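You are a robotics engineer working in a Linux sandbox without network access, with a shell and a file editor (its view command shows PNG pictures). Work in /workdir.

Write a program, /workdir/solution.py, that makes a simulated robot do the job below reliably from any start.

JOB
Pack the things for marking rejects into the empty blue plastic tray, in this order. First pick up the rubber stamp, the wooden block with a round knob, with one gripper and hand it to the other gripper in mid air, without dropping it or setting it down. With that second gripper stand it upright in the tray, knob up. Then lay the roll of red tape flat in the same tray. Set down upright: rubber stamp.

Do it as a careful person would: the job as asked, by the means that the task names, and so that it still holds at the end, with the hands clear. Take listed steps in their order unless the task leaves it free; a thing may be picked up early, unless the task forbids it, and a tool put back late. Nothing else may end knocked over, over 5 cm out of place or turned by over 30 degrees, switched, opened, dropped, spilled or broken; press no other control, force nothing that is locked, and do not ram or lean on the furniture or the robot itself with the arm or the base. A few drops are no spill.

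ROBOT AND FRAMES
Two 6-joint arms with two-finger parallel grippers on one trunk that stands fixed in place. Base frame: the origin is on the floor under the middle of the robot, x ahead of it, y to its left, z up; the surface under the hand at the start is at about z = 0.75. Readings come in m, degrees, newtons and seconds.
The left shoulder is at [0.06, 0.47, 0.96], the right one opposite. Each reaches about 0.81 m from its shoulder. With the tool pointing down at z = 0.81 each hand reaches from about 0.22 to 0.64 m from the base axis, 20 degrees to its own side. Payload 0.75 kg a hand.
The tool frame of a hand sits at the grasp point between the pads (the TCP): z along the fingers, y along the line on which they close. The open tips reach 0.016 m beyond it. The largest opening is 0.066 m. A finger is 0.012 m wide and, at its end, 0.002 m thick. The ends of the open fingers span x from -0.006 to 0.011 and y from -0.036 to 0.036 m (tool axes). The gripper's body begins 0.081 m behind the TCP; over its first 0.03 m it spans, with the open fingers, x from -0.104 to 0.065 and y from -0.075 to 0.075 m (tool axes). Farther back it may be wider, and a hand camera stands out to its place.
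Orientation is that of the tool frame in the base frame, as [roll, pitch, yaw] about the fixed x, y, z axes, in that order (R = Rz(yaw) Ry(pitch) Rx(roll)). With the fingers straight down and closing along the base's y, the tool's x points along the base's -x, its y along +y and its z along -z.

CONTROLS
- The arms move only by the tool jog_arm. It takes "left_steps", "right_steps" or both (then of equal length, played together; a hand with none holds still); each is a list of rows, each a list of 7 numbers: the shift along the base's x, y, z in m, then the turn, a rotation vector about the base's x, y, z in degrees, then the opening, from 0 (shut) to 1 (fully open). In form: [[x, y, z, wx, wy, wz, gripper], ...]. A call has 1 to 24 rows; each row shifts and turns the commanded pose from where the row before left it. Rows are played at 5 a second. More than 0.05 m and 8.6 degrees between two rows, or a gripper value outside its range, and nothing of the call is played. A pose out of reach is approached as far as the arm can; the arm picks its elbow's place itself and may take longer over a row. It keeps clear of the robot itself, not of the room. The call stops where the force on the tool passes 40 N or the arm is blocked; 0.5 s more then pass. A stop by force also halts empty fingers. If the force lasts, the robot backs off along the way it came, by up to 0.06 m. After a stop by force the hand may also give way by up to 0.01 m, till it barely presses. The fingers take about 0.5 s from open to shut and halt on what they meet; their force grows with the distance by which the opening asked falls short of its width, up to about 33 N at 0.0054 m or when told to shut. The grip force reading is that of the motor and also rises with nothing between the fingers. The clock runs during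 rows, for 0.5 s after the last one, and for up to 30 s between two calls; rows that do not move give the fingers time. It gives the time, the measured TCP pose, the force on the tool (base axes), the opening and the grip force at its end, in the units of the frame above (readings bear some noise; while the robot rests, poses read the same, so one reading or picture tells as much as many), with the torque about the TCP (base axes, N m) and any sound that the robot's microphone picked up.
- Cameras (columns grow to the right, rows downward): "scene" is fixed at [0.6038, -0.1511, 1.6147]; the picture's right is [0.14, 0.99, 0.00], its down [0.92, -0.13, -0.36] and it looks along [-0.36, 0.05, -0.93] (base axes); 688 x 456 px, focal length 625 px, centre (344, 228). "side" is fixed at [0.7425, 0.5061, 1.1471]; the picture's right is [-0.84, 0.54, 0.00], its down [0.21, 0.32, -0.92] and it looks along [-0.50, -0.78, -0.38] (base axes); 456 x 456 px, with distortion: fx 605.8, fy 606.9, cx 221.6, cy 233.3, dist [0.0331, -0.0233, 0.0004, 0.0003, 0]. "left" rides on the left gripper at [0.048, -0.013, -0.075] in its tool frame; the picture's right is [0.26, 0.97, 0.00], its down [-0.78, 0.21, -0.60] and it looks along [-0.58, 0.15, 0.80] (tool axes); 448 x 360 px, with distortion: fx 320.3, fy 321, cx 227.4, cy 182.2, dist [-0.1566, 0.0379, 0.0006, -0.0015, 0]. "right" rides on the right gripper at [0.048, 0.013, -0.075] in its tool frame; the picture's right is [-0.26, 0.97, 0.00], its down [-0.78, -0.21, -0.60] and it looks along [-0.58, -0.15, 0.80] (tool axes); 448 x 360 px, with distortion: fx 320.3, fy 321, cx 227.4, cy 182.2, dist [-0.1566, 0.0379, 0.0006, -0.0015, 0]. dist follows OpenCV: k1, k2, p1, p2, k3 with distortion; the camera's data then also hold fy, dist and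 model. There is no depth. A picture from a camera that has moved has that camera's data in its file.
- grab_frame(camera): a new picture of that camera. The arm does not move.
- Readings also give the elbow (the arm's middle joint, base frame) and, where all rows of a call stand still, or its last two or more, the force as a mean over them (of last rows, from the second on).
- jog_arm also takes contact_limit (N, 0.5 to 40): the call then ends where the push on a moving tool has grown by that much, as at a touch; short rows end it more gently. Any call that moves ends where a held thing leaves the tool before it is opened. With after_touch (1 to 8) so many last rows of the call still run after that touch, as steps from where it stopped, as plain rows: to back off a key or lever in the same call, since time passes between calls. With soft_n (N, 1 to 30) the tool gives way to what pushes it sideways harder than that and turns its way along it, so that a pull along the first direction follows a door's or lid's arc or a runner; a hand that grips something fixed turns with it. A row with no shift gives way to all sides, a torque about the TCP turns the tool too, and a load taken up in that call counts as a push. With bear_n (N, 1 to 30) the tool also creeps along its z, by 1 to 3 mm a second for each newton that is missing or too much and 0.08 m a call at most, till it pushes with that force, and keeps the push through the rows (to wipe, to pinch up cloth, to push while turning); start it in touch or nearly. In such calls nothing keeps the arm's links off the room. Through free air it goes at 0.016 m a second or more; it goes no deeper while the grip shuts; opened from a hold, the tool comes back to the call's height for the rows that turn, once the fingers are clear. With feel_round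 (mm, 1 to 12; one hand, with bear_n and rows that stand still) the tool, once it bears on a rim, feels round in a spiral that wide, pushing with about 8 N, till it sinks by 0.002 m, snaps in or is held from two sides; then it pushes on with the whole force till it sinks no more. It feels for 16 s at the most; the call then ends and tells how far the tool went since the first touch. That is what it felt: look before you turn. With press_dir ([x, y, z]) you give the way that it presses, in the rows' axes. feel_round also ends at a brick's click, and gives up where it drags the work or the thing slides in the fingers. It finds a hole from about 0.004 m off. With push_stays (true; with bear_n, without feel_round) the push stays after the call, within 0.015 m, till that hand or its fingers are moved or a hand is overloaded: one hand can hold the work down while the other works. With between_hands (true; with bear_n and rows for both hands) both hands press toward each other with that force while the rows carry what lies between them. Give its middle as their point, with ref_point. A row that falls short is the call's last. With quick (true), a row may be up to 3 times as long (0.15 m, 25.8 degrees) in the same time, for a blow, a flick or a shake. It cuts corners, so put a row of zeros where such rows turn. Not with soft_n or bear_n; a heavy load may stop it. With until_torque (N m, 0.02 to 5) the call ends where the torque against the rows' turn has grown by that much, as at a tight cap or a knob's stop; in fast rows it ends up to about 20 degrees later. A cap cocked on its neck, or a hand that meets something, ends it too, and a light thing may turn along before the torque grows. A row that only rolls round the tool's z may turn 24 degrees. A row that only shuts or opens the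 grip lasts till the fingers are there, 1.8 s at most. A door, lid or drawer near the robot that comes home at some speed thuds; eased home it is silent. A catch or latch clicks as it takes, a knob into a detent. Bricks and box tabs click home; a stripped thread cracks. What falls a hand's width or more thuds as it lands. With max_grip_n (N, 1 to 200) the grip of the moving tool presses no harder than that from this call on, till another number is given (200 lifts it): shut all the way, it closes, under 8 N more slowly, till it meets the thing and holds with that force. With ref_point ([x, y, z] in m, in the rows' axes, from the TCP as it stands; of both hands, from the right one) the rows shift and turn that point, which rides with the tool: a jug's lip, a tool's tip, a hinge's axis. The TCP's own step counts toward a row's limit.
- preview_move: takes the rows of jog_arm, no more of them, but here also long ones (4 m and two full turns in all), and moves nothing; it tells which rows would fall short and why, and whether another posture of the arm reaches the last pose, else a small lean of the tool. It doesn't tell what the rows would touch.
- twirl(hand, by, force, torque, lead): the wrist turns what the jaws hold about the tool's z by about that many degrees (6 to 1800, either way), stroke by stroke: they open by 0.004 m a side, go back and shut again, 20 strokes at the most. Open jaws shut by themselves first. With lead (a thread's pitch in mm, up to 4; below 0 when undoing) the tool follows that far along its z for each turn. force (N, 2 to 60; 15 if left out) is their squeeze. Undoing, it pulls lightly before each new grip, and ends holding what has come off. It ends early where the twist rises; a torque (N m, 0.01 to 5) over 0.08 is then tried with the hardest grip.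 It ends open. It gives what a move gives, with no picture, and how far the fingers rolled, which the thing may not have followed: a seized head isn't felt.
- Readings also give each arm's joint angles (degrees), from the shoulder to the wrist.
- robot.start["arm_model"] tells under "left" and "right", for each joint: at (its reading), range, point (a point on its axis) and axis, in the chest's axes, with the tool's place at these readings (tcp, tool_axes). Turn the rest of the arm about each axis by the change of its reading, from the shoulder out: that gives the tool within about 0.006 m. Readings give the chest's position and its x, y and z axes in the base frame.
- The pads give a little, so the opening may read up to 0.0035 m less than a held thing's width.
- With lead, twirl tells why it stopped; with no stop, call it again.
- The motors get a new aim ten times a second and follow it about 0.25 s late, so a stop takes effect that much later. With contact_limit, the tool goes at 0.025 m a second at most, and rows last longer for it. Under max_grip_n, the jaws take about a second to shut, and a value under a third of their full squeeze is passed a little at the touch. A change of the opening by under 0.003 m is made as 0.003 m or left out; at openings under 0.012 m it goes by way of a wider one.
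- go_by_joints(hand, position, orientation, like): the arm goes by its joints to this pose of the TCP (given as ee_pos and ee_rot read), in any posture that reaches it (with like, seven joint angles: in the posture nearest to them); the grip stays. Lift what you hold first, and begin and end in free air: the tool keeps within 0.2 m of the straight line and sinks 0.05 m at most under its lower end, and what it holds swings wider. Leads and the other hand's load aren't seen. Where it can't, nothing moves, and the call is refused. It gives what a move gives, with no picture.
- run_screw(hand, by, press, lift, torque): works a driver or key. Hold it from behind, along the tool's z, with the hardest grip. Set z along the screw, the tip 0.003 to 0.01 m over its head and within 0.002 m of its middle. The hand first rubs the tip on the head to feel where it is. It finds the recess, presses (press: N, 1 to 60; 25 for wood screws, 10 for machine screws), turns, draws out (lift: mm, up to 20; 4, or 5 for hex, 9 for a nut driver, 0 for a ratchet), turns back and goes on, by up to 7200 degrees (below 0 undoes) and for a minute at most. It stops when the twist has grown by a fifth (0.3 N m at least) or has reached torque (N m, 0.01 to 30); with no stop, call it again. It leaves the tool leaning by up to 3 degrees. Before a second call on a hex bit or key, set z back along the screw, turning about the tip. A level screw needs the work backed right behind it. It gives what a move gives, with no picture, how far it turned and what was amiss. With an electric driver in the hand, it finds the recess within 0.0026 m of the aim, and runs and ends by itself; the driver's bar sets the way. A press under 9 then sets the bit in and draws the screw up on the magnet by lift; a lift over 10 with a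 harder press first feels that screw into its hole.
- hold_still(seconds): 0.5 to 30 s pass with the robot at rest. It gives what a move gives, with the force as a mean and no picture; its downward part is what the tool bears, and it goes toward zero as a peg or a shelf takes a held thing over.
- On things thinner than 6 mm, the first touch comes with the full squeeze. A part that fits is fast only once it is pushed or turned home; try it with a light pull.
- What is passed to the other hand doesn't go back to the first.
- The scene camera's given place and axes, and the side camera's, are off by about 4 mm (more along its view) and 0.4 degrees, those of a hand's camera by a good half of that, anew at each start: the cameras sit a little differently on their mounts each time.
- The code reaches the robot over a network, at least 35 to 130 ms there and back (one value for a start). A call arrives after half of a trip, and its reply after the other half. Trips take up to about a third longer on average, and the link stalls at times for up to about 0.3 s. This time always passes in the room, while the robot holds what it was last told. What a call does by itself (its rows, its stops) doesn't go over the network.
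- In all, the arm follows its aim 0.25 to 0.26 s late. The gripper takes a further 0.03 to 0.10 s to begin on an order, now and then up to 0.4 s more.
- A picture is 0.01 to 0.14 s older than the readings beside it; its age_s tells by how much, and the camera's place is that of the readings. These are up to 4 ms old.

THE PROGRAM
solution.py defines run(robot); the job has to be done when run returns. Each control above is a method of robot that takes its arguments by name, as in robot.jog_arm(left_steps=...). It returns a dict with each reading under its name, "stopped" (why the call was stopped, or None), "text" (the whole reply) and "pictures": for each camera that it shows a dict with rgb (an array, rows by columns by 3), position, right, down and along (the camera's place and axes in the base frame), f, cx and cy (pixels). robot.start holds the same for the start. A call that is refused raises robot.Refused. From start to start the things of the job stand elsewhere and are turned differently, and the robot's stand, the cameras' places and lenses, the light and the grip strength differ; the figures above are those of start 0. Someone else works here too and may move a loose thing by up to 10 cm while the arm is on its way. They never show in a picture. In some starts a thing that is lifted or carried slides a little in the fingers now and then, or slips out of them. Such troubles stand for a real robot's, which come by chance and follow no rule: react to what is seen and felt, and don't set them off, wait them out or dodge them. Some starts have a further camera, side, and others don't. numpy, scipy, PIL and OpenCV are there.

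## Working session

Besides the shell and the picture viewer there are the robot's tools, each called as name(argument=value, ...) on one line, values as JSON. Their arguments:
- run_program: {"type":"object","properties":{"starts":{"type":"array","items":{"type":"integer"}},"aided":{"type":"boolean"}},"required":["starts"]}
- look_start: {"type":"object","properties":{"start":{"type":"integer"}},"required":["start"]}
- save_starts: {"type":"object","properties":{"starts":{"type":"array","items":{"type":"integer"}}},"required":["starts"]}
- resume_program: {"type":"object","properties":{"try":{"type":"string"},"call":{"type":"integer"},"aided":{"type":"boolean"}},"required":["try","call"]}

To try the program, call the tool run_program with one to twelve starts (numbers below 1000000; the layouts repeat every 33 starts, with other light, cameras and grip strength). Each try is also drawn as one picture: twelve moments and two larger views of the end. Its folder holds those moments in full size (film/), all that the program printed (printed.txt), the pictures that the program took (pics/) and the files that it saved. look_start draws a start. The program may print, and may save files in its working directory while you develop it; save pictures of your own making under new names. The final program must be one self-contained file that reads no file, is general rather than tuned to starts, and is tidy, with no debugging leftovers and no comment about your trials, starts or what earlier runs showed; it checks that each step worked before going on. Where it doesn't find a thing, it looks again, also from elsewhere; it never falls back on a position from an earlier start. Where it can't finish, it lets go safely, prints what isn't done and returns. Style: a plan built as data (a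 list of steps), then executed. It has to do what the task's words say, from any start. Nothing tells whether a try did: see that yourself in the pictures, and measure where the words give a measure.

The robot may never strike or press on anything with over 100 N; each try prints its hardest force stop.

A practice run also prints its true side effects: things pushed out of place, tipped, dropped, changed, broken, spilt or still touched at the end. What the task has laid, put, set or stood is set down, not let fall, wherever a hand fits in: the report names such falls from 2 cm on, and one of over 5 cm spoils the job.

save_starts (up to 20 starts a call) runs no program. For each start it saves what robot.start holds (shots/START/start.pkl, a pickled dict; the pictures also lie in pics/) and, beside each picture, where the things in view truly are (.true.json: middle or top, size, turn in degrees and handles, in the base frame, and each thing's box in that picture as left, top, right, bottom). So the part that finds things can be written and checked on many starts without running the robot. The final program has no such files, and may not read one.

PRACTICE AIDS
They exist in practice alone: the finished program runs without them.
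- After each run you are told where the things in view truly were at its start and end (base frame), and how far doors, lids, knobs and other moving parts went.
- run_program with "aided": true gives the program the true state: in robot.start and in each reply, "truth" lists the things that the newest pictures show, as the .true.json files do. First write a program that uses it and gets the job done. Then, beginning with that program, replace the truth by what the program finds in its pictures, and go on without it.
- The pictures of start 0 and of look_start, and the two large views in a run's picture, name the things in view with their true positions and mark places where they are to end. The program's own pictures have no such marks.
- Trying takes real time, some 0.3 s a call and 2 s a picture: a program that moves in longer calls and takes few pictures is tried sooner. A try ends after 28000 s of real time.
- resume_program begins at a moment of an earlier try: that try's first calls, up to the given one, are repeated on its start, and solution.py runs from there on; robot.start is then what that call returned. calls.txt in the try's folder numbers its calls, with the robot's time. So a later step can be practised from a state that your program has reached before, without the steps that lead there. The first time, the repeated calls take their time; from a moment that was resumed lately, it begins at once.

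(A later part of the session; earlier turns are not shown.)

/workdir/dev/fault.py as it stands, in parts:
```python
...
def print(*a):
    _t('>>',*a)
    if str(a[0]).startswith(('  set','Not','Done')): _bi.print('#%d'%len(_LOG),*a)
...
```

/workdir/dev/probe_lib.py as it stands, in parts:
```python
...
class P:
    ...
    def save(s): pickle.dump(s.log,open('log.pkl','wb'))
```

run_program(starts=[920189,96210,103959,625122,500075,895980,87094,846456,849308,583060,116488,295351])

```text
start 920189: the program ran to its end; ended at 287 s after 182 calls; force stops 0; side effects: none; picture: runs/030_start920189/film.png
truly, at the start (base frame, m): rubber stamp middle [0.602, -0.109, 0.789], turned 12.0 degrees; finished goods tray middle [0.552, 0.042, 0.765], turned -135.0 degrees; insulating tape middle [0.522, -0.157, 0.759], turned 8.0 degrees; flux cleaner spray trigger middle [0.63, -0.19, 0.93], turned to -0.0 degrees (shut 0.0, open 20.0); flux cleaner spray middle [0.608, -0.212, 0.862], turned -135.0 degrees; ink pad middle [0.488, -0.29, 0.758], turned -135.0 degrees; scouring sponge middle [0.325, -0.156, 0.766]; lot card middle [0.41, -0.042, 0.75], turned -135.0 degrees; battery tester switch middle [0.638, 0.17, 0.789], turned to -24.0 degrees (shut -24.0, open 24.0); soldering station plug middle [0.459, 0.078, 0.668], turned -135.0 degrees; battery tester cord middle [0.704, 0.082, 0.758]; battery tester middle [0.711, 0.228, 0.773], turned -120.0 degrees; battery tester spring contact middle [0.731, 0.215, 0.79], slid to -0.0 (shut 0.0, open 0.006); battery tester plug middle [0.731, -0.08, 0.764], turned -135.0 degrees
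truly, at the end (base frame, m): rubber stamp middle [0.593, 0.029, 0.791], turned 155.0 degrees; finished goods tray middle [0.553, 0.042, 0.765], turned -135.0 degrees; insulating tape middle [0.52, 0.049, 0.762], turned 29.0 degrees; scouring sponge middle [0.325, -0.156, 0.766]; ink pad middle [0.488, -0.29, 0.758], turned -135.0 degrees; flux cleaner spray trigger middle [0.63, -0.19, 0.93], turned to -0.0 degrees (shut 0.0, open 20.0); flux cleaner spray middle [0.608, -0.212, 0.862], turned -135.0 degrees; battery tester switch middle [0.638, 0.17, 0.789], turned to -24.0 degrees (shut -24.0, open 24.0)
truly, parts that move: flux cleaner spray trigger turns from 0 (shut) to 20 (open) degrees: -0 at the start, -0 to -0 on the way, -0 at the end; battery tester switch turns from -24 (shut) to 24 (open) degrees: -24 at the start, -24 to -24 on the way, -24 at the end; battery tester spring contact slides from 0 (shut) to 6 (open) mm: -0 at the start, -0 to -0 on the way, -0 at the end
find the things on the bench
pick up the stamp with the right hand
hand the stamp to the left hand
stand the stamp in the tray
pick up the tape
lay the tape in the tray
Done: the stamp stands in the tray and the tape lies beside it.

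start 96210: the program ran to its end; ended at 268 s after 171 calls; force stops 0; side effects: none; picture: runs/030_start96210/film.png
truly, at the start (base frame, m): rubber stamp middle [0.561, -0.138, 0.789], turned -71.0 degrees; finished goods tray middle [0.577, 0.045, 0.765], turned -123.0 degrees; insulating tape middle [0.443, -0.159, 0.759], turned -137.0 degrees; scouring sponge middle [0.325, -0.156, 0.766]; ink pad middle [0.488, -0.29, 0.758], turned -135.0 degrees; flux cleaner spray trigger middle [0.63, -0.19, 0.93], turned to -0.0 degrees (shut 0.0, open 20.0); flux cleaner spray middle [0.608, -0.212, 0.862], turned -135.0 degrees; lot card middle [0.41, -0.042, 0.75], turned -135.0 degrees; soldering station plug middle [0.459, 0.078, 0.668], turned -135.0 degrees
truly, at the end (base frame, m): rubber stamp middle [0.604, 0.005, 0.791], turned 142.0 degrees; finished goods tray middle [0.577, 0.045, 0.765], turned -123.0 degrees; insulating tape middle [0.537, 0.044, 0.762], turned -101.0 degrees; scouring sponge middle [0.325, -0.156, 0.766]; ink pad middle [0.488, -0.29, 0.758], turned -135.0 degrees; flux cleaner spray trigger middle [0.63, -0.19, 0.93], turned to -0.0 degrees (shut 0.0, open 20.0); flux cleaner spray middle [0.608, -0.212, 0.862], turned -135.0 degrees; battery tester switch middle [0.638, 0.17, 0.789], turned to -24.0 degrees (shut -24.0, open 24.0)
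truly, parts that move: flux cleaner spray trigger turns from 0 (shut) to 20 (open) degrees: -0 at the start, -0 to -0 on the way, -0 at the end; battery tester switch turns from -24 (shut) to 24 (open) degrees: -24 at the start, -24 to -24 on the way, -24 at the end; battery tester spring contact slides from 0 (shut) to 6 (open) mm: -0 at the start, -0 to -0 on the way, -0 at the end
find the things on the bench
pick up the stamp with the right hand
hand the stamp to the left hand
stand the stamp in the tray
pick up the tape
lay the tape in the tray
Done: the stamp stands in the tray and the tape lies beside it.

start 103959: the program ran to its end; ended at 270 s after 173 calls; force stops 0; side effects: none; picture: runs/030_start103959/film.png
truly, at the start (base frame, m): rubber stamp middle [0.515, -0.247, 0.789], turned -150.0 degrees; finished goods tray middle [0.502, -0.04, 0.765], turned 32.0 degrees; insulating tape middle [0.45, -0.196, 0.759], turned 165.0 degrees; flux cleaner spray trigger middle [0.594, -0.296, 0.93], turned to -0.0 degrees (shut 0.0, open 20.0); scouring sponge middle [0.29, -0.262, 0.766]; lot card middle [0.375, -0.148, 0.75], turned -135.0 degrees; flux cleaner spray middle [0.573, -0.318, 0.862], turned -135.0 degrees; ink pad middle [0.452, -0.396, 0.758], turned -135.0 degrees; soldering station plug middle [0.424, -0.028, 0.668], turned -135.0 degrees; battery tester switch middle [0.602, 0.064, 0.789], turned to -24.0 degrees (shut -24.0, open 24.0)
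truly, at the end (base frame, m): rubber stamp middle [0.535, -0.079, 0.791], turned -50.0 degrees; finished goods tray middle [0.501, -0.041, 0.765], turned 31.0 degrees; insulating tape middle [0.478, -0.015, 0.762], turned 166.0 degrees; scouring sponge middle [0.29, -0.262, 0.766]; flux cleaner spray trigger middle [0.594, -0.296, 0.93], turned to -0.0 degrees (shut 0.0, open 20.0); ink pad middle [0.452, -0.396, 0.758], turned -135.0 degrees; flux cleaner spray middle [0.573, -0.318, 0.862], turned -135.0 degrees; lot card middle [0.375, -0.148, 0.75], turned -135.0 degrees
truly, parts that move: flux cleaner spray trigger turns from 0 (shut) to 20 (open) degrees: -0 at the start, -0 to -0 on the way, -0 at the end; battery tester switch turns from -24 (shut) to 24 (open) degrees: -24 at the start, -24 to -24 on the way, -24 at the end; battery tester spring contact slides from 0 (shut) to 6 (open) mm: -0 at the start, -0 to -0 on the way, -0 at the end
find the things on the bench
pick up the stamp with the right hand
hand the stamp to the left hand
stand the stamp in the tray
pick up the tape
lay the tape in the tray
Done: the stamp stands in the tray and the tape lies beside it.

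start 625122: the program ran to its end; ended at 302 s after 183 calls; force stops 0; side effects: none; picture: runs/030_start625122/film.png
truly, at the start (base frame, m): rubber stamp middle [0.583, -0.152, 0.789], turned 37.0 degrees; finished goods tray middle [0.517, 0.007, 0.765], turned -135.0 degrees; insulating tape middle [0.409, -0.185, 0.759], turned -66.0 degrees; flux cleaner spray trigger middle [0.594, -0.226, 0.93], turned to -0.0 degrees (shut 0.0, open 20.0); scouring sponge middle [0.29, -0.191, 0.766]; ink pad middle [0.452, -0.325, 0.758], turned -135.0 degrees; flux cleaner spray middle [0.573, -0.247, 0.862], turned -135.0 degrees; lot card middle [0.375, -0.078, 0.75], turned -135.0 degrees; battery tester switch middle [0.602, 0.135, 0.789], turned to -24.0 degrees (shut -24.0, open 24.0); soldering station plug middle [0.424, 0.043, 0.668], turned -135.0 degrees; battery tester plug middle [0.695, -0.116, 0.764], turned -135.0 degrees; battery tester cord middle [0.668, 0.047, 0.758]; battery tester middle [0.675, 0.193, 0.773], turned -120.0 degrees; battery tester spring contact middle [0.695, 0.18, 0.79], slid to -0.0 (shut 0.0, open 0.006)
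truly, at the end (base frame, m): rubber stamp middle [0.565, -0.016, 0.791], turned 152.0 degrees; finished goods tray middle [0.517, 0.007, 0.765], turned -135.0 degrees; insulating tape middle [0.488, 0.026, 0.762], turned -17.0 degrees; scouring sponge middle [0.29, -0.191, 0.766]; ink pad middle [0.452, -0.325, 0.758], turned -135.0 degrees; flux cleaner spray trigger middle [0.594, -0.226, 0.93], turned to -0.0 degrees (shut 0.0, open 20.0); flux cleaner spray middle [0.573, -0.247, 0.862], turned -135.0 degrees; lot card middle [0.375, -0.078, 0.75], turned -135.0 degrees; battery tester switch middle [0.602, 0.135, 0.789], turned to -24.0 degrees (shut -24.0, open 24.0)
truly, parts that move: flux cleaner spray trigger turns from 0 (shut) to 20 (open) degrees: -0 at the start, -0 to -0 on the way, -0 at the end; battery tester switch turns from -24 (shut) to 24 (open) degrees: -24 at the start, -24 to -24 on the way, -24 at the end; battery tester spring contact slides from 0 (shut) to 6 (open) mm: -0 at the start, -0 to -0 on the way, -0 at the end
find the things on the bench
pick up the stamp with the right hand
hand the stamp to the left hand
stand the stamp in the tray
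pick up the tape
  setback: the tape is not where it was
find the things on the bench
pick up the tape
lay the tape in the tray
Done: the stamp stands in the tray and the tape lies beside it.

start 500075: the program ran to its end; ended at 288 s after 180 calls; force stops 0; side effects: none; picture: runs/030_start500075/film.png
truly, at the start (base frame, m): rubber stamp middle [0.553, -0.211, 0.789], turned 61.0 degrees; finished goods tray middle [0.552, -0.028, 0.765], turned -135.0 degrees; insulating tape middle [0.445, -0.19, 0.759], turned 136.0 degrees; flux cleaner spray trigger middle [0.63, -0.261, 0.93], turned to -0.0 degrees (shut 0.0, open 20.0); flux cleaner spray middle [0.608, -0.283, 0.862], turned -135.0 degrees; ink pad middle [0.488, -0.36, 0.758], turned -135.0 degrees; lot card middle [0.41, -0.113, 0.75], turned -135.0 degrees; scouring sponge middle [0.325, -0.226, 0.766]; soldering station plug middle [0.459, 0.008, 0.668], turned -135.0 degrees; battery tester switch middle [0.638, 0.099, 0.789], turned to -24.0 degrees (shut -24.0, open 24.0); battery tester cord middle [0.704, 0.011, 0.758]; battery tester middle [0.711, 0.158, 0.773], turned -120.0 degrees; battery tester spring contact middle [0.731, 0.145, 0.79], slid to -0.0 (shut 0.0, open 0.006)
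truly, at the end (base frame, m): rubber stamp middle [0.566, -0.002, 0.791], turned -31.0 degrees; finished goods tray middle [0.553, -0.029, 0.765], turned -135.0 degrees; insulating tape middle [0.572, -0.079, 0.762], turned 141.0 degrees; scouring sponge middle [0.325, -0.226, 0.766]; ink pad middle [0.488, -0.36, 0.758], turned -135.0 degrees; flux cleaner spray trigger middle [0.63, -0.261, 0.93], turned to -0.0 degrees (shut 0.0, open 20.0); flux cleaner spray middle [0.608, -0.283, 0.862], turned -135.0 degrees; lot card middle [0.41, -0.113, 0.75], turned -135.0 degrees
truly, parts that move: flux cleaner spray trigger turns from 0 (shut) to 20 (open) degrees: -0 at the start, -0 to -0 on the way, -0 at the end; battery tester switch turns from -24 (shut) to 24 (open) degrees: -24 at the start, -24 to -24 on the way, -24 at the end; battery tester spring contact slides from 0 (shut) to 6 (open) mm: -0 at the start, -0 to -0 on the way, -0 at the end
find the things on the bench
pick up the stamp with the right hand
hand the stamp to the left hand
stand the stamp in the tray
pick up the tape
lay the tape in the tray
Done: the stamp stands in the tray and the tape lies beside it.

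start 895980: the program ran to its end; ended at 280 s after 173 calls; force stops 0; side effects: none; picture: runs/030_start895980/film.png
truly, at the start (base frame, m): rubber stamp middle [0.508, -0.19, 0.789], turned -97.0 degrees; finished goods tray middle [0.527, 0.032, 0.765], turned 38.0 degrees; insulating tape middle [0.435, -0.142, 0.759], turned -51.0 degrees; flux cleaner spray trigger middle [0.594, -0.226, 0.93], turned to -0.0 degrees (shut 0.0, open 20.0); flux cleaner spray middle [0.573, -0.247, 0.862], turned -135.0 degrees; ink pad middle [0.452, -0.325, 0.758], turned -135.0 degrees; lot card middle [0.375, -0.078, 0.75], turned -135.0 degrees; scouring sponge middle [0.29, -0.191, 0.766]; battery tester switch middle [0.602, 0.135, 0.789], turned to -24.0 degrees (shut -24.0, open 24.0); soldering station plug middle [0.424, 0.043, 0.668], turned -135.0 degrees; battery tester plug middle [0.695, -0.116, 0.764], turned -135.0 degrees; battery tester cord middle [0.668, 0.047, 0.758]; battery tester middle [0.675, 0.193, 0.773], turned -120.0 degrees; battery tester spring contact middle [0.695, 0.18, 0.79], slid to -0.0 (shut 0.0, open 0.006)
truly, at the end (base frame, m): rubber stamp middle [0.558, -0.007, 0.791], turned 122.0 degrees; finished goods tray middle [0.528, 0.032, 0.765], turned 38.0 degrees; insulating tape middle [0.491, 0.043, 0.762], turned -46.0 degrees; scouring sponge middle [0.29, -0.191, 0.766]; ink pad middle [0.452, -0.325, 0.758], turned -135.0 degrees; flux cleaner spray trigger middle [0.594, -0.226, 0.93], turned to -0.0 degrees (shut 0.0, open 20.0); flux cleaner spray middle [0.573, -0.247, 0.862], turned -135.0 degrees; lot card middle [0.375, -0.078, 0.75], turned -135.0 degrees; battery tester switch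 middle [0.602, 0.135, 0.789], turned to -24.0 degrees (shut -24.0, open 24.0)
truly, parts that move: flux cleaner spray trigger turns from 0 (shut) to 20 (open) degrees: -0 at the start, -0 to -0 on the way, -0 at the end; battery tester switch turns from -24 (shut) to 24 (open) degrees: -24 at the start, -24 to -24 on the way, -24 at the end; battery tester spring contact slides from 0 (shut) to 6 (open) mm: -0 at the start, -0 to -0 on the way, -0 at the end
find the things on the bench
pick up the stamp with the right hand
hand the stamp to the left hand
stand the stamp in the tray
pick up the tape
lay the tape in the tray
Done: the stamp stands in the tray and the tape lies beside it.

start 87094: the program ran to its end; ended at 273 s after 178 calls; force stops 0; side effects: none; picture: runs/030_start87094/film.png
truly, at the start (base frame, m): rubber stamp middle [0.594, -0.134, 0.789], turned -143.0 degrees; finished goods tray middle [0.517, 0.007, 0.765], turned -135.0 degrees; insulating tape middle [0.402, -0.175, 0.759], turned -70.0 degrees; flux cleaner spray trigger middle [0.594, -0.226, 0.93], turned to -0.0 degrees (shut 0.0, open 20.0); flux cleaner spray middle [0.573, -0.247, 0.862], turned -135.0 degrees; battery tester switch middle [0.602, 0.135, 0.789], turned to -24.0 degrees (shut -24.0, open 24.0); ink pad middle [0.452, -0.325, 0.758], turned -135.0 degrees; lot card middle [0.375, -0.078, 0.75], turned -135.0 degrees; soldering station plug middle [0.424, 0.043, 0.668], turned -135.0 degrees; scouring sponge middle [0.29, -0.191, 0.766]; battery tester cord middle [0.668, 0.047, 0.758]; battery tester middle [0.675, 0.193, 0.773], turned -120.0 degrees; battery tester spring contact middle [0.695, 0.18, 0.79], slid to -0.0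 (shut 0.0, open 0.006); battery tester plug middle [0.695, -0.116, 0.764], turned -135.0 degrees; yellow torch cover middle [0.794, 0.04, 0.81], turned 133.0 degrees; yellow torch cover middle [0.79, 0.034, 0.799], turned 133.0 degrees
truly, at the end (base frame, m): rubber stamp middle [0.559, -0.022, 0.791], turned -46.0 degrees; finished goods tray middle [0.517, 0.007, 0.765], turned -135.0 degrees; insulating tape middle [0.48, 0.019, 0.762], turned -39.0 degrees; scouring sponge middle [0.29, -0.191, 0.766]; ink pad middle [0.452, -0.325, 0.758], turned -135.0 degrees; flux cleaner spray trigger middle [0.594, -0.226, 0.93], turned to -0.0 degrees (shut 0.0, open 20.0); flux cleaner spray middle [0.573, -0.247, 0.862], turned -135.0 degrees; lot card middle [0.375, -0.078, 0.75], turned -135.0 degrees; battery tester switch middle [0.602, 0.135, 0.789], turned to -24.0 degrees (shut -24.0, open 24.0)
truly, parts that move: flux cleaner spray trigger turns from 0 (shut) to 20 (open) degrees: -0 at the start, -0 to -0 on the way, -0 at the end; battery tester switch turns from -24 (shut) to 24 (open) degrees: -24 at the start, -24 to -24 on the way, -24 at the end; battery tester spring contact slides from 0 (shut) to 6 (open) mm: -0 at the start, -0 to -0 on the way, -0 at the end
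find the things on the bench
pick up the stamp with the right hand
hand the stamp to the left hand
stand the stamp in the tray
pick up the tape
lay the tape in the tray
Done: the stamp stands in the tray and the tape lies beside it.

start 846456: the program ran to its end; ended at 260 s after 166 calls; force stops 0; side effects: none; picture: runs/030_start846456/film.png
truly, at the start (base frame, m): rubber stamp middle [0.584, -0.184, 0.789], turned 38.0 degrees; finished goods tray middle [0.482, -0.028, 0.765], turned -135.0 degrees; insulating tape middle [0.467, -0.239, 0.759], turned -163.0 degrees; flux cleaner spray trigger middle [0.559, -0.261, 0.93], turned to -0.0 degrees (shut 0.0, open 20.0); flux cleaner spray middle [0.537, -0.283, 0.862], turned -135.0 degrees; ink pad middle [0.417, -0.36, 0.758], turned -135.0 degrees; scouring sponge middle [0.255, -0.226, 0.766]; battery tester switch middle [0.567, 0.099, 0.789], turned to -24.0 degrees (shut -24.0, open 24.0); lot card middle [0.339, -0.113, 0.75], turned -135.0 degrees; soldering station plug middle [0.388, 0.008, 0.668], turned -135.0 degrees; battery tester cord middle [0.633, 0.011, 0.758]; battery tester middle [0.64, 0.158, 0.773], turned -120.0 degrees; battery tester spring contact middle [0.66, 0.145, 0.79], slid to -0.0 (shut 0.0, open 0.006); battery tester plug middle [0.66, -0.151, 0.764], turned -135.0 degrees
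truly, at the end (base frame, m): rubber stamp middle [0.527, -0.053, 0.791], turned 142.0 degrees; finished goods tray middle [0.482, -0.028, 0.765], turned -135.0 degrees; insulating tape middle [0.454, -0.007, 0.762], turned -120.0 degrees; flux cleaner spray trigger middle [0.559, -0.261, 0.93], turned to -0.0 degrees (shut 0.0, open 20.0); scouring sponge middle [0.255, -0.226, 0.766]; ink pad middle [0.417, -0.36, 0.758], turned -135.0 degrees; flux cleaner spray middle [0.537, -0.283, 0.862], turned -135.0 degrees; lot card middle [0.339, -0.113, 0.75], turned -135.0 degrees; battery tester switch middle [0.567, 0.099, 0.789], turned to -24.0 degrees (shut -24.0, open 24.0)
truly, parts that move: flux cleaner spray trigger turns from 0 (shut) to 20 (open) degrees: -0 at the start, -0 to -0 on the way, -0 at the end; battery tester switch turns from -24 (shut) to 24 (open) degrees: -24 at the start, -24 to -24 on the way, -24 at the end; battery tester spring contact slides from 0 (shut) to 6 (open) mm: -0 at the start, -0 to -0 on the way, -0 at the end
find the things on the bench
pick up the stamp with the right hand
hand the stamp to the left hand
stand the stamp in the tray
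pick up the tape
lay the tape in the tray
Done: the stamp stands in the tray and the tape lies beside it.

start 849308: the program ran to its end; ended at 260 s after 171 calls; force stops 0; side effects: none; picture: runs/030_start849308/film.png
truly, at the start (base frame, m): rubber stamp middle [0.489, -0.206, 0.789], turned 66.0 degrees; finished goods tray middle [0.482, -0.028, 0.765], turned -135.0 degrees; insulating tape middle [0.397, -0.178, 0.759], turned -33.0 degrees; flux cleaner spray trigger middle [0.559, -0.261, 0.93], turned to -0.0 degrees (shut 0.0, open 20.0); flux cleaner spray middle [0.537, -0.283, 0.862], turned -135.0 degrees; lot card middle [0.339, -0.113, 0.75], turned -135.0 degrees; ink pad middle [0.417, -0.36, 0.758], turned -135.0 degrees; scouring sponge middle [0.255, -0.226, 0.766]; battery tester switch middle [0.567, 0.099, 0.789], turned to -24.0 degrees (shut -24.0, open 24.0); soldering station plug middle [0.388, 0.008, 0.668], turned -135.0 degrees; battery tester cord middle [0.633, 0.011, 0.758]; battery tester middle [0.64, 0.158, 0.773], turned -120.0 degrees; battery tester spring contact middle [0.66, 0.145, 0.79], slid to -0.0 (shut 0.0, open 0.006); battery tester plug middle [0.66, -0.151, 0.764], turned -135.0 degrees
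truly, at the end (base frame, m): rubber stamp middle [0.525, -0.049, 0.791], turned -35.0 degrees; finished goods tray middle [0.482, -0.028, 0.765], turned -135.0 degrees; insulating tape middle [0.447, -0.008, 0.762], turned -21.0 degrees; flux cleaner spray trigger middle [0.559, -0.261, 0.93], turned to -0.0 degrees (shut 0.0, open 20.0); scouring sponge middle [0.255, -0.226, 0.766]; ink pad middle [0.417, -0.36, 0.758], turned -135.0 degrees; flux cleaner spray middle [0.537, -0.283, 0.862], turned -135.0 degrees; lot card middle [0.339, -0.113, 0.75], turned -135.0 degrees; battery tester switch middle [0.567, 0.099, 0.789], turned to -24.0 degrees (shut -24.0, open 24.0)
truly, parts that move: flux cleaner spray trigger turns from 0 (shut) to 20 (open) degrees: -0 at the start, -0 to -0 on the way, -0 at the end; battery tester switch turns from -24 (shut) to 24 (open) degrees: -24 at the start, -24 to -24 on the way, -24 at the end; battery tester spring contact slides from 0 (shut) to 6 (open) mm: -0 at the start, -0 to -0 on the way, -0 at the end
find the things on the bench
pick up the stamp with the right hand
hand the stamp to the left hand
stand the stamp in the tray
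pick up the tape
lay the tape in the tray
Done: the stamp stands in the tray and the tape lies beside it.

start 583060: the program ran to its end; ended at 270 s after 175 calls; force stops 0; side effects: none; picture: runs/030_start583060/film.png
truly, at the start (base frame, m): rubber stamp middle [0.578, -0.182, 0.789], turned -77.0 degrees; finished goods tray middle [0.588, 0.007, 0.765], turned -135.0 degrees; insulating tape middle [0.495, -0.156, 0.759], turned -135.0 degrees; scouring sponge middle [0.361, -0.191, 0.766]; flux cleaner spray trigger middle [0.665, -0.226, 0.93], turned to -0.0 degrees (shut 0.0, open 20.0); ink pad middle [0.523, -0.325, 0.758], turned -135.0 degrees; flux cleaner spray middle [0.643, -0.247, 0.862], turned -135.0 degrees; lot card middle [0.445, -0.078, 0.75], turned -135.0 degrees; soldering station plug middle [0.494, 0.043, 0.668], turned -135.0 degrees; battery tester switch middle [0.673, 0.135, 0.789], turned to -24.0 degrees (shut -24.0, open 24.0)
truly, at the end (base frame, m): rubber stamp middle [0.603, 0.035, 0.791], turned 157.0 degrees; finished goods tray middle [0.588, 0.008, 0.765], turned -135.0 degrees; insulating tape middle [0.606, -0.041, 0.762], turned -127.0 degrees; scouring sponge middle [0.361, -0.191, 0.766]; ink pad middle [0.523, -0.325, 0.758], turned -135.0 degrees; flux cleaner spray trigger middle [0.665, -0.226, 0.93], turned to -0.0 degrees (shut 0.0, open 20.0); flux cleaner spray middle [0.643, -0.247, 0.862], turned -135.0 degrees; lot card middle [0.445, -0.078, 0.75], turned -135.0 degrees
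truly, parts that move: flux cleaner spray trigger turns from 0 (shut) to 20 (open) degrees: -0 at the start, -0 to -0 on the way, -0 at the end; battery tester switch turns from -24 (shut) to 24 (open) degrees: -24 at the start, -24 to -24 on the way, -24 at the end; battery tester spring contact slides from 0 (shut) to 6 (open) mm: -0 at the start, -0 to -0 on the way, -0 at the end
find the things on the bench
pick up the stamp with the right hand
hand the stamp to the left hand
stand the stamp in the tray
pick up the tape
lay the tape in the tray
Done: the stamp stands in the tray and the tape lies beside it.

start 116488: the program ran to its end; ended at 245 s after 151 calls; force stops 0; side effects: none; picture: runs/030_start116488/film.png
truly, at the start (base frame, m): rubber stamp middle [0.531, -0.163, 0.789], turned 23.0 degrees; finished goods tray middle [0.552, 0.042, 0.765], turned -135.0 degrees; insulating tape middle [0.47, -0.112, 0.759], turned 120.0 degrees; scouring sponge middle [0.325, -0.156, 0.766]; lot card middle [0.41, -0.042, 0.75], turned -135.0 degrees; battery tester switch middle [0.638, 0.17, 0.789], turned to -24.0 degrees (shut -24.0, open 24.0); soldering station plug middle [0.459, 0.078, 0.668], turned -135.0 degrees; battery tester middle [0.711, 0.228, 0.773], turned -120.0 degrees; flux cleaner spray trigger middle [0.63, -0.19, 0.93], turned to -0.0 degrees (shut 0.0, open 20.0); battery tester cord middle [0.704, 0.082, 0.758]; battery tester spring contact middle [0.731, 0.215, 0.79], slid to -0.0 (shut 0.0, open 0.006); ink pad middle [0.488, -0.29, 0.758], turned -135.0 degrees; flux cleaner spray middle [0.608, -0.212, 0.862], turned -135.0 degrees
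truly, at the end (base frame, m): rubber stamp middle [0.573, -0.003, 0.791], turned 125.0 degrees; finished goods tray middle [0.553, 0.042, 0.765], turned -135.0 degrees; insulating tape middle [0.513, 0.054, 0.762], turned 130.0 degrees; scouring sponge middle [0.325, -0.156, 0.766]; ink pad middle [0.488, -0.29, 0.758], turned -135.0 degrees; flux cleaner spray trigger middle [0.63, -0.19, 0.93], turned to -0.0 degrees (shut 0.0, open 20.0); flux cleaner spray middle [0.608, -0.212, 0.862], turned -135.0 degrees; battery tester switch middle [0.638, 0.17, 0.789], turned to -24.0 degrees (shut -24.0, open 24.0); lot card middle [0.41, -0.042, 0.75], turned -135.0 degrees
truly, parts that move: battery tester switch turns from -24 (shut) to 24 (open) degrees: -24 at the start, -24 to -24 on the way, -24 at the end; flux cleaner spray trigger turns from 0 (shut) to 20 (open) degrees: -0 at the start, -0 to -0 on the way, -0 at the end; battery tester spring contact slides from 0 (shut) to 6 (open) mm: -0 at the start, -0 to -0 on the way, -0 at the end
find the things on the bench
pick up the stamp with the right hand
hand the stamp to the left hand
stand the stamp in the tray
pick up the tape
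lay the tape in the tray
Done: the stamp stands in the tray and the tape lies beside it.

start 295351: the program ran to its end; ended at 255 s after 165 calls; force stops 0; side effects: none; picture: runs/030_start295351/film.png
truly, at the start (base frame, m): rubber stamp middle [0.506, -0.111, 0.789], turned 0.0 degrees; finished goods tray middle [0.552, 0.042, 0.765], turned -135.0 degrees; insulating tape middle [0.443, -0.161, 0.759], turned -138.0 degrees; scouring sponge middle [0.325, -0.156, 0.766]; flux cleaner spray trigger middle [0.63, -0.19, 0.93], turned to -0.0 degrees (shut 0.0, open 20.0); lot card middle [0.41, -0.042, 0.75], turned -135.0 degrees; flux cleaner spray middle [0.608, -0.212, 0.862], turned -135.0 degrees; ink pad middle [0.488, -0.29, 0.758], turned -135.0 degrees; soldering station plug middle [0.459, 0.078, 0.668], turned -135.0 degrees; battery tester switch middle [0.638, 0.17, 0.789], turned to -24.0 degrees (shut -24.0, open 24.0); battery tester plug middle [0.731, -0.08, 0.764], turned -135.0 degrees; battery tester cord middle [0.704, 0.082, 0.758]
truly, at the end (base frame, m): rubber stamp middle [0.581, 0.005, 0.791], turned 124.0 degrees; finished goods tray middle [0.553, 0.042, 0.765], turned -135.0 degrees; insulating tape middle [0.51, 0.051, 0.762], turned -106.0 degrees; scouring sponge middle [0.325, -0.156, 0.766]; ink pad middle [0.488, -0.29, 0.758], turned -135.0 degrees; flux cleaner spray trigger middle [0.63, -0.19, 0.93], turned to -0.0 degrees (shut 0.0, open 20.0); flux cleaner spray middle [0.608, -0.212, 0.862], turned -135.0 degrees; battery tester switch middle [0.638, 0.17, 0.789], turned to -24.0 degrees (shut -24.0, open 24.0)
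truly, parts that move: flux cleaner spray trigger turns from 0 (shut) to 20 (open) degrees: -0 at the start, -0 to -0 on the way, -0 at the end; battery tester switch turns from -24 (shut) to 24 (open) degrees: -24 at the start, -24 to -24 on the way, -24 at the end
find the things on the bench
pick up the stamp with the right hand
hand the stamp to the left hand
stand the stamp in the tray
pick up the tape
lay the tape in the tray
Done: the stamp stands in the tray and the tape lies beside it.
```

```bash
cd /workdir && ls runs/030_start295351 runs/030_start295351/film && grep -c setback runs/028_*/printed.txt runs/029_*/printed.txt runs/030_*/printed.txt | grep -v ':0' ; grep -h setback runs/028_*/printed.txt runs/029_*/printed.txt runs/030_*/printed.txt | sort | uniq -c; python3 -c "
from PIL import Image
import glob
for f in sorted(glob.glob('runs/030_start295351/film/*'))+['runs/030_start295351/film.png']:
    print(f, Image.open(f).size)
"
```

```text
runs/030_start295351:
calls.txt
film
film.png
pics
printed.txt
solution.py

runs/030_start295351/film:
00_0s.png
01_24s.png
02_37s.png
03_67s.png
04_89s.png
05_108s.png
06_124s.png
07_145s.png
08_180s.png
09_211s.png
10_236s.png
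11_255s.png
runs/028_start606981/printed.txt:1
runs/029_start762863/printed.txt:1
runs/029_start801197/printed.txt:1
runs/029_start83833/printed.txt:1
runs/030_start625122/printed.txt:1
      5   setback: the tape is not where it was
runs/030_start295351/film/00_0s.png (640, 400)
runs/030_start295351/film/01_24s.png (640, 400)
runs/030_start295351/film/02_37s.png (640, 400)
runs/030_start295351/film/03_67s.png (640, 400)
runs/030_start295351/film/04_89s.png (640, 400)
runs/030_start295351/film/05_108s.png (640, 400)
runs/030_start295351/film/06_124s.png (640, 400)
runs/030_start295351/film/07_145s.png (640, 400)
runs/030_start295351/film/08_180s.png (640, 400)
runs/030_start295351/film/09_211s.png (640, 400)
runs/030_start295351/film/10_236s.png (640, 400)
runs/030_start295351/film/11_255s.png (640, 400)
runs/030_start295351/film.png (1280, 1000)
```

View /workdir/runs/030_start295351/film.png

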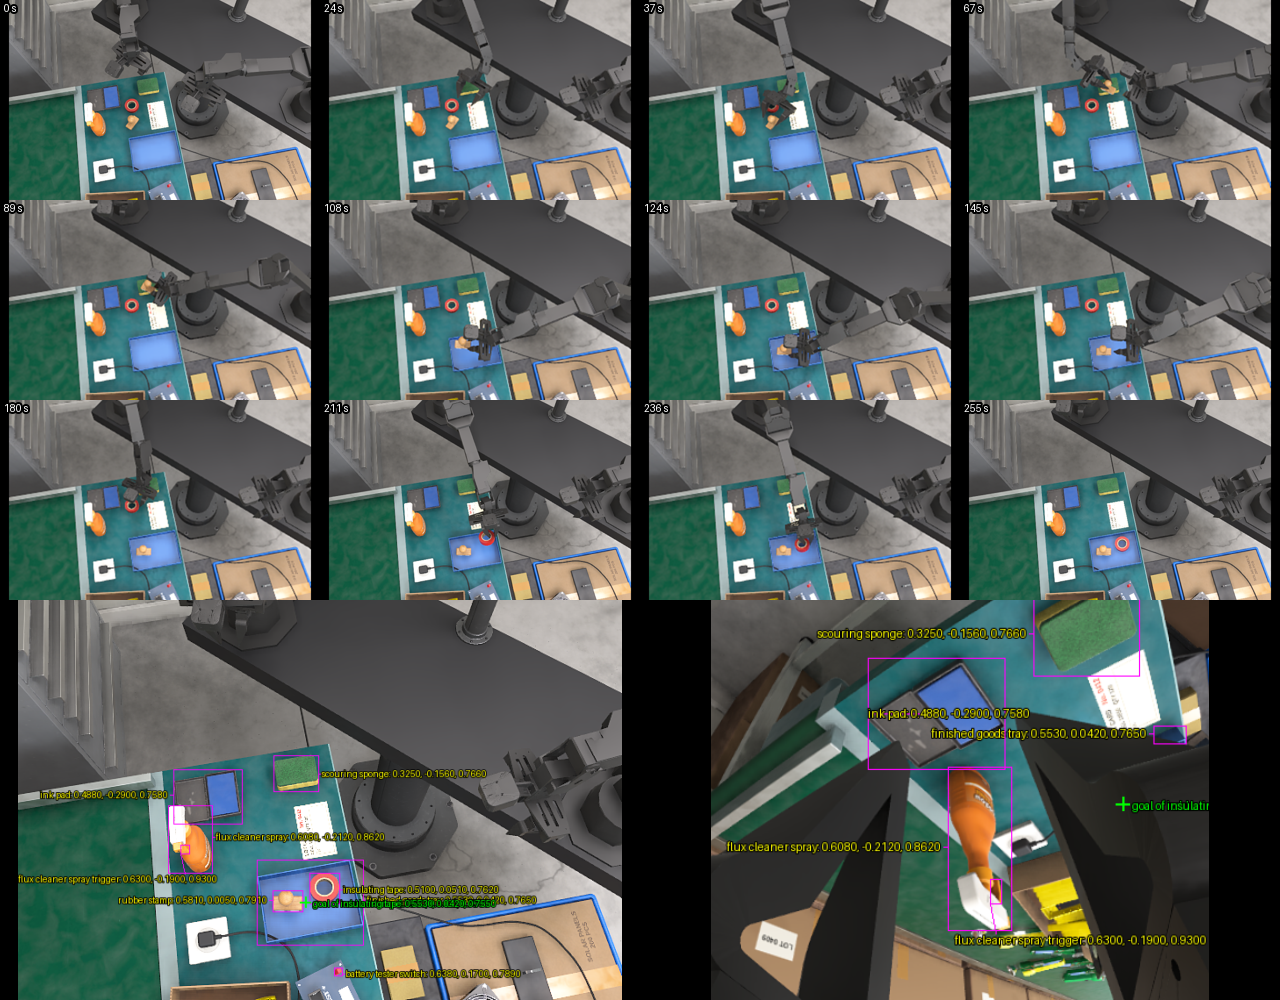

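```bash
cd /workdir && cat > dev/end_montage.py <<'EOF'
import glob, numpy as np, cv2
from PIL import Image, ImageDraw
dirs = sorted(glob.glob('runs/028_*') + glob.glob('runs/029_*') + glob.glob('runs/030_*'))
tiles = []
for d in dirs:
    f = sorted(glob.glob(d + '/film/11_*'))[-1]
    im = np.array(Image.open(f).convert('RGB'))
    hsv = cv2.cvtColor(im, cv2.COLOR_RGB2HSV)
    m = ((hsv[..., 0] > 100) & (hsv[..., 0] < 120) & (hsv[..., 1] > 70) & (hsv[..., 2] > 110)).astype(np.uint8)
    m = cv2.morphologyEx(m, cv2.MORPH_OPEN, np.ones((9, 9), np.uint8))
    m = cv2.morphologyEx(m, cv2.MORPH_CLOSE, np.ones((15, 15), np.uint8))
    n, lab, st, cen = cv2.connectedComponentsWithStats(m)
    k = 1 + np.argmax(st[1:, 4])
    cx = st[k, 0] + st[k, 2] // 2; cy = st[k, 1] + st[k, 3] // 2
    t = Image.fromarray(im).crop((cx - 70, cy - 56, cx + 70, cy + 56)).resize((245, 196), Image.LANCZOS)
    ImageDraw.Draw(t).text((2, 2), d[5:], fill=(255, 255, 0))
    tiles.append(t)
M = Image.new('RGB', (245 * 6, 196 * 6))
for i, t in enumerate(tiles):
    M.paste(t, (245 * (i % 6), 196 * (i // 6)))
M.save('dev/ends_028_030.png')
print(len(tiles))
EOF
python3 dev/end_montage.py; for d in runs/028_* runs/029_* runs/030_*; do md5sum < $d/solution.py; done | sort | uniq -c; md5sum solution.py; grep -nE "open\(|np\.load|imread|pickle|truth|imwrite|\.save\(" solution.py; grep -n "#" solution.py | head -80
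```

```text
36
     36 20486f2a231075f0bfb9d6657acf2bfc  -
20486f2a231075f0bfb9d6657acf2bfc  solution.py
22:# ---------------------------------------------------------------- poses (4 x 4 matrices)
93:# ---------------------------------------------------------------- shapes and colours
206:# ---------------------------------------------------------------- vision
534:# ---------------------------------------------------------------- the robot's body and reach
664:# ---------------------------------------------------------------- choosing grasps and places
895:# ---------------------------------------------------------------- moving a hand
1019:# ---------------------------------------------------------------- the job
1055:    # ---- looking
1124:    # ---- moving
1195:    # ---- the actions
1311:# ---------------------------------------------------------------- the plan
```

View /workdir/dev/ends_028_030.png

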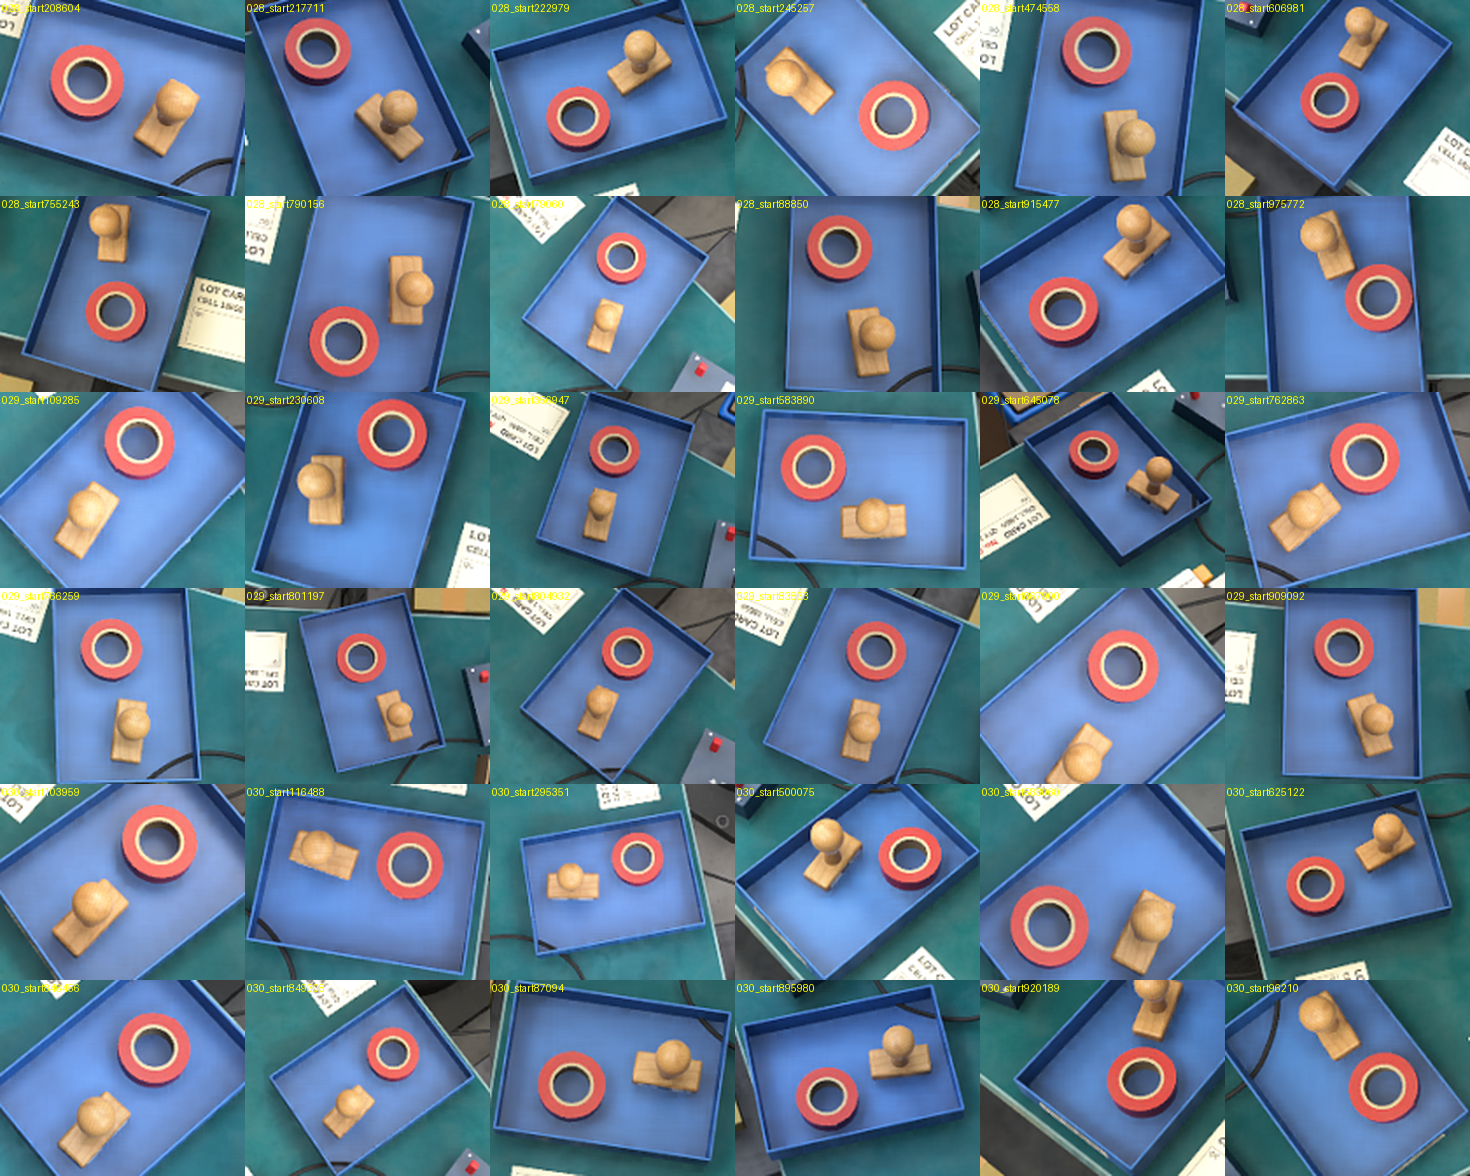

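```bash
cd /workdir && for d in runs/028_start606981 runs/029_start762863 runs/029_start801197 runs/029_start83833 runs/030_start625122; do echo $d; ls $d/pics | grep scene.png | tr '\n' ' '; echo; ls $d/film | tr '\n' ' '; echo; done
python3 - <<'EOF'
import glob
from PIL import Image, ImageDraw
ds = 'runs/028_start606981 runs/029_start762863 runs/029_start801197 runs/029_start83833 runs/030_start625122'.split()
M = Image.new('RGB', (384*4, 240*5))
for r, d in enumerate(ds):
    fs = sorted(glob.glob(d + '/film/*'))
    for c, k in enumerate((0, 6, 7, 8)):
        t = Image.open(fs[k]).convert('RGB').resize((384, 240), Image.LANCZOS)
        ImageDraw.Draw(t).text((2, 2), d[5:] + ' ' + fs[k].split('/')[-1], fill=(255, 255, 0))
        M.paste(t, (384*c, 240*r))
M.save('dev/tape_setbacks.png')
EOF
```

```text
runs/028_start606981
000_scene.png 011_scene.png 014_scene.png 082_scene.png 096_scene.png 100_scene.png 119_scene.png 133_scene.png 137_scene.png 155_scene.png 159_scene.png 182_scene.png 191_scene.png 195_scene.png 197_scene.png 200_scene.png 218_scene.png 230_scene.png 
00_0s.png 01_26s.png 02_43s.png 03_76s.png 04_102s.png 05_123s.png 06_153s.png 07_187s.png 08_229s.png 09_267s.png 10_289s.png 11_315s.png 
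runs/029_start762863
000_scene.png 008_scene.png 011_scene.png 070_scene.png 077_scene.png 079_scene.png 096_scene.png 110_scene.png 114_scene.png 133_scene.png 137_scene.png 160_scene.png 168_scene.png 170_scene.png 190_scene.png 203_scene.png 
00_0s.png 01_23s.png 02_40s.png 03_68s.png 04_86s.png 05_110s.png 06_128s.png 07_160s.png 08_195s.png 09_235s.png 10_252s.png 11_283s.png 
runs/029_start801197
000_scene.png 008_scene.png 011_scene.png 071_scene.png 078_scene.png 082_scene.png 104_scene.png 118_scene.png 122_scene.png 138_scene.png 142_scene.png 166_scene.png 173_scene.png 175_scene.png 193_scene.png 207_scene.png 
00_0s.png 01_21s.png 02_41s.png 03_71s.png 04_98s.png 05_108s.png 06_130s.png 07_157s.png 08_194s.png 09_233s.png 10_248s.png 11_277s.png 
runs/029_start83833
000_scene.png 009_scene.png 012_scene.png 068_scene.png 075_scene.png 077_scene.png 093_scene.png 107_scene.png 111_scene.png 130_scene.png 135_scene.png 156_scene.png 166_scene.png 168_scene.png 189_scene.png 202_scene.png 
00_0s.png 01_24s.png 02_48s.png 03_70s.png 04_91s.png 05_115s.png 06_143s.png 07_175s.png 08_209s.png 09_242s.png 10_277s.png 11_297s.png 
runs/030_start625122
000_scene.png 008_scene.png 011_scene.png 073_scene.png 080_scene.png 082_scene.png 102_scene.png 116_scene.png 120_scene.png 138_scene.png 142_scene.png 164_scene.png 172_scene.png 176_scene.png 179_scene.png 197_scene.png 209_scene.png 
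00_0s.png 01_28s.png 02_51s.png 03_78s.png 04_95s.png 05_118s.png 06_131s.png 07_171s.png 08_213s.png 09_253s.png 10_276s.png 11_302s.png 
```

```bash
cd /workdir && python3 - <<'EOF'
from PIL import Image, ImageDraw
import numpy as np, cv2
sel = {'runs/028_start606981': ('000','137','155','159'), 'runs/029_start762863': ('000','114','133','137'),
       'runs/029_start801197': ('000','122','138','142'), 'runs/029_start83833': ('000','111','130','135'),
       'runs/030_start625122': ('000','120','138','142')}
M = Image.new('RGB', (380*4, 252*5))
for r, (d, ks) in enumerate(sel.items()):
    for c, k in enumerate(ks):
        t = Image.open(f'{d}/pics/{k}_scene.png').convert('RGB').resize((380, 252), Image.LANCZOS)
        ImageDraw.Draw(t).text((2, 2), d[5:] + ' ' + k, fill=(255, 255, 0))
        M.paste(t, (380*c, 252*r))
M.save('dev/tape_setbacks.png')
EOF
```

```text
(no output)
```

View /workdir/dev/tape_setbacks.png

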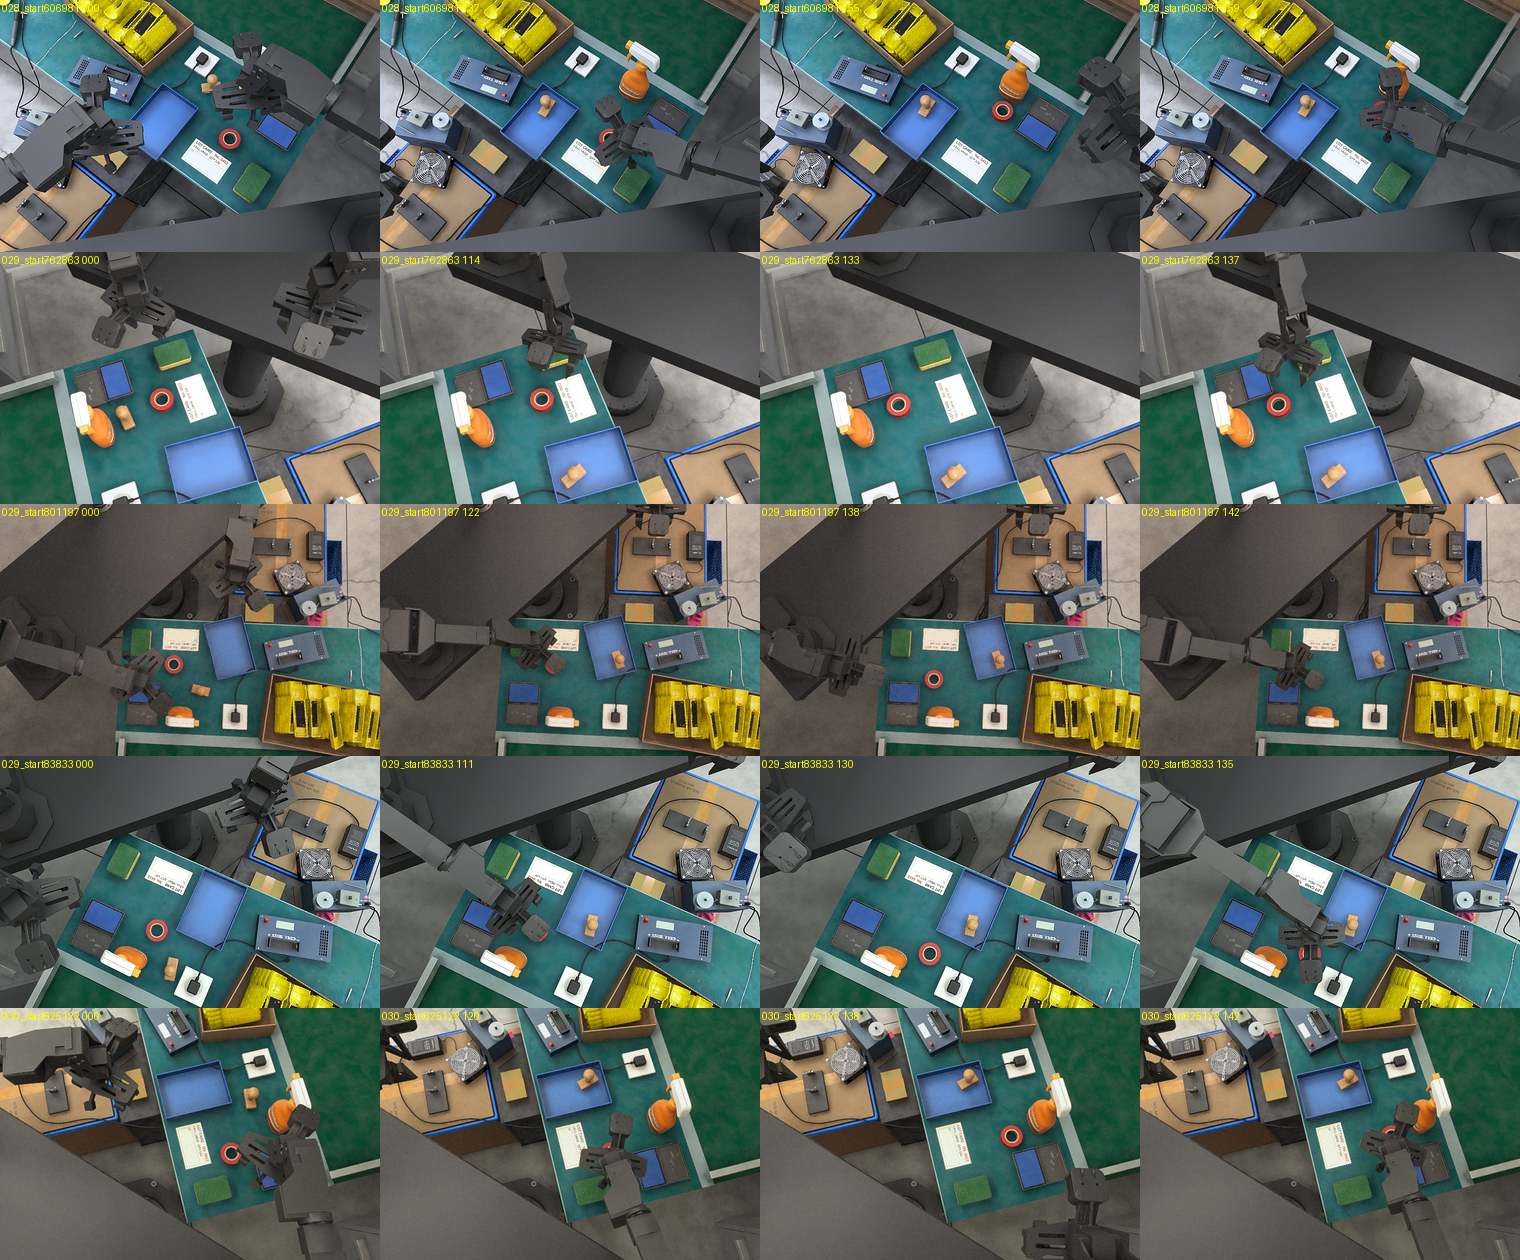

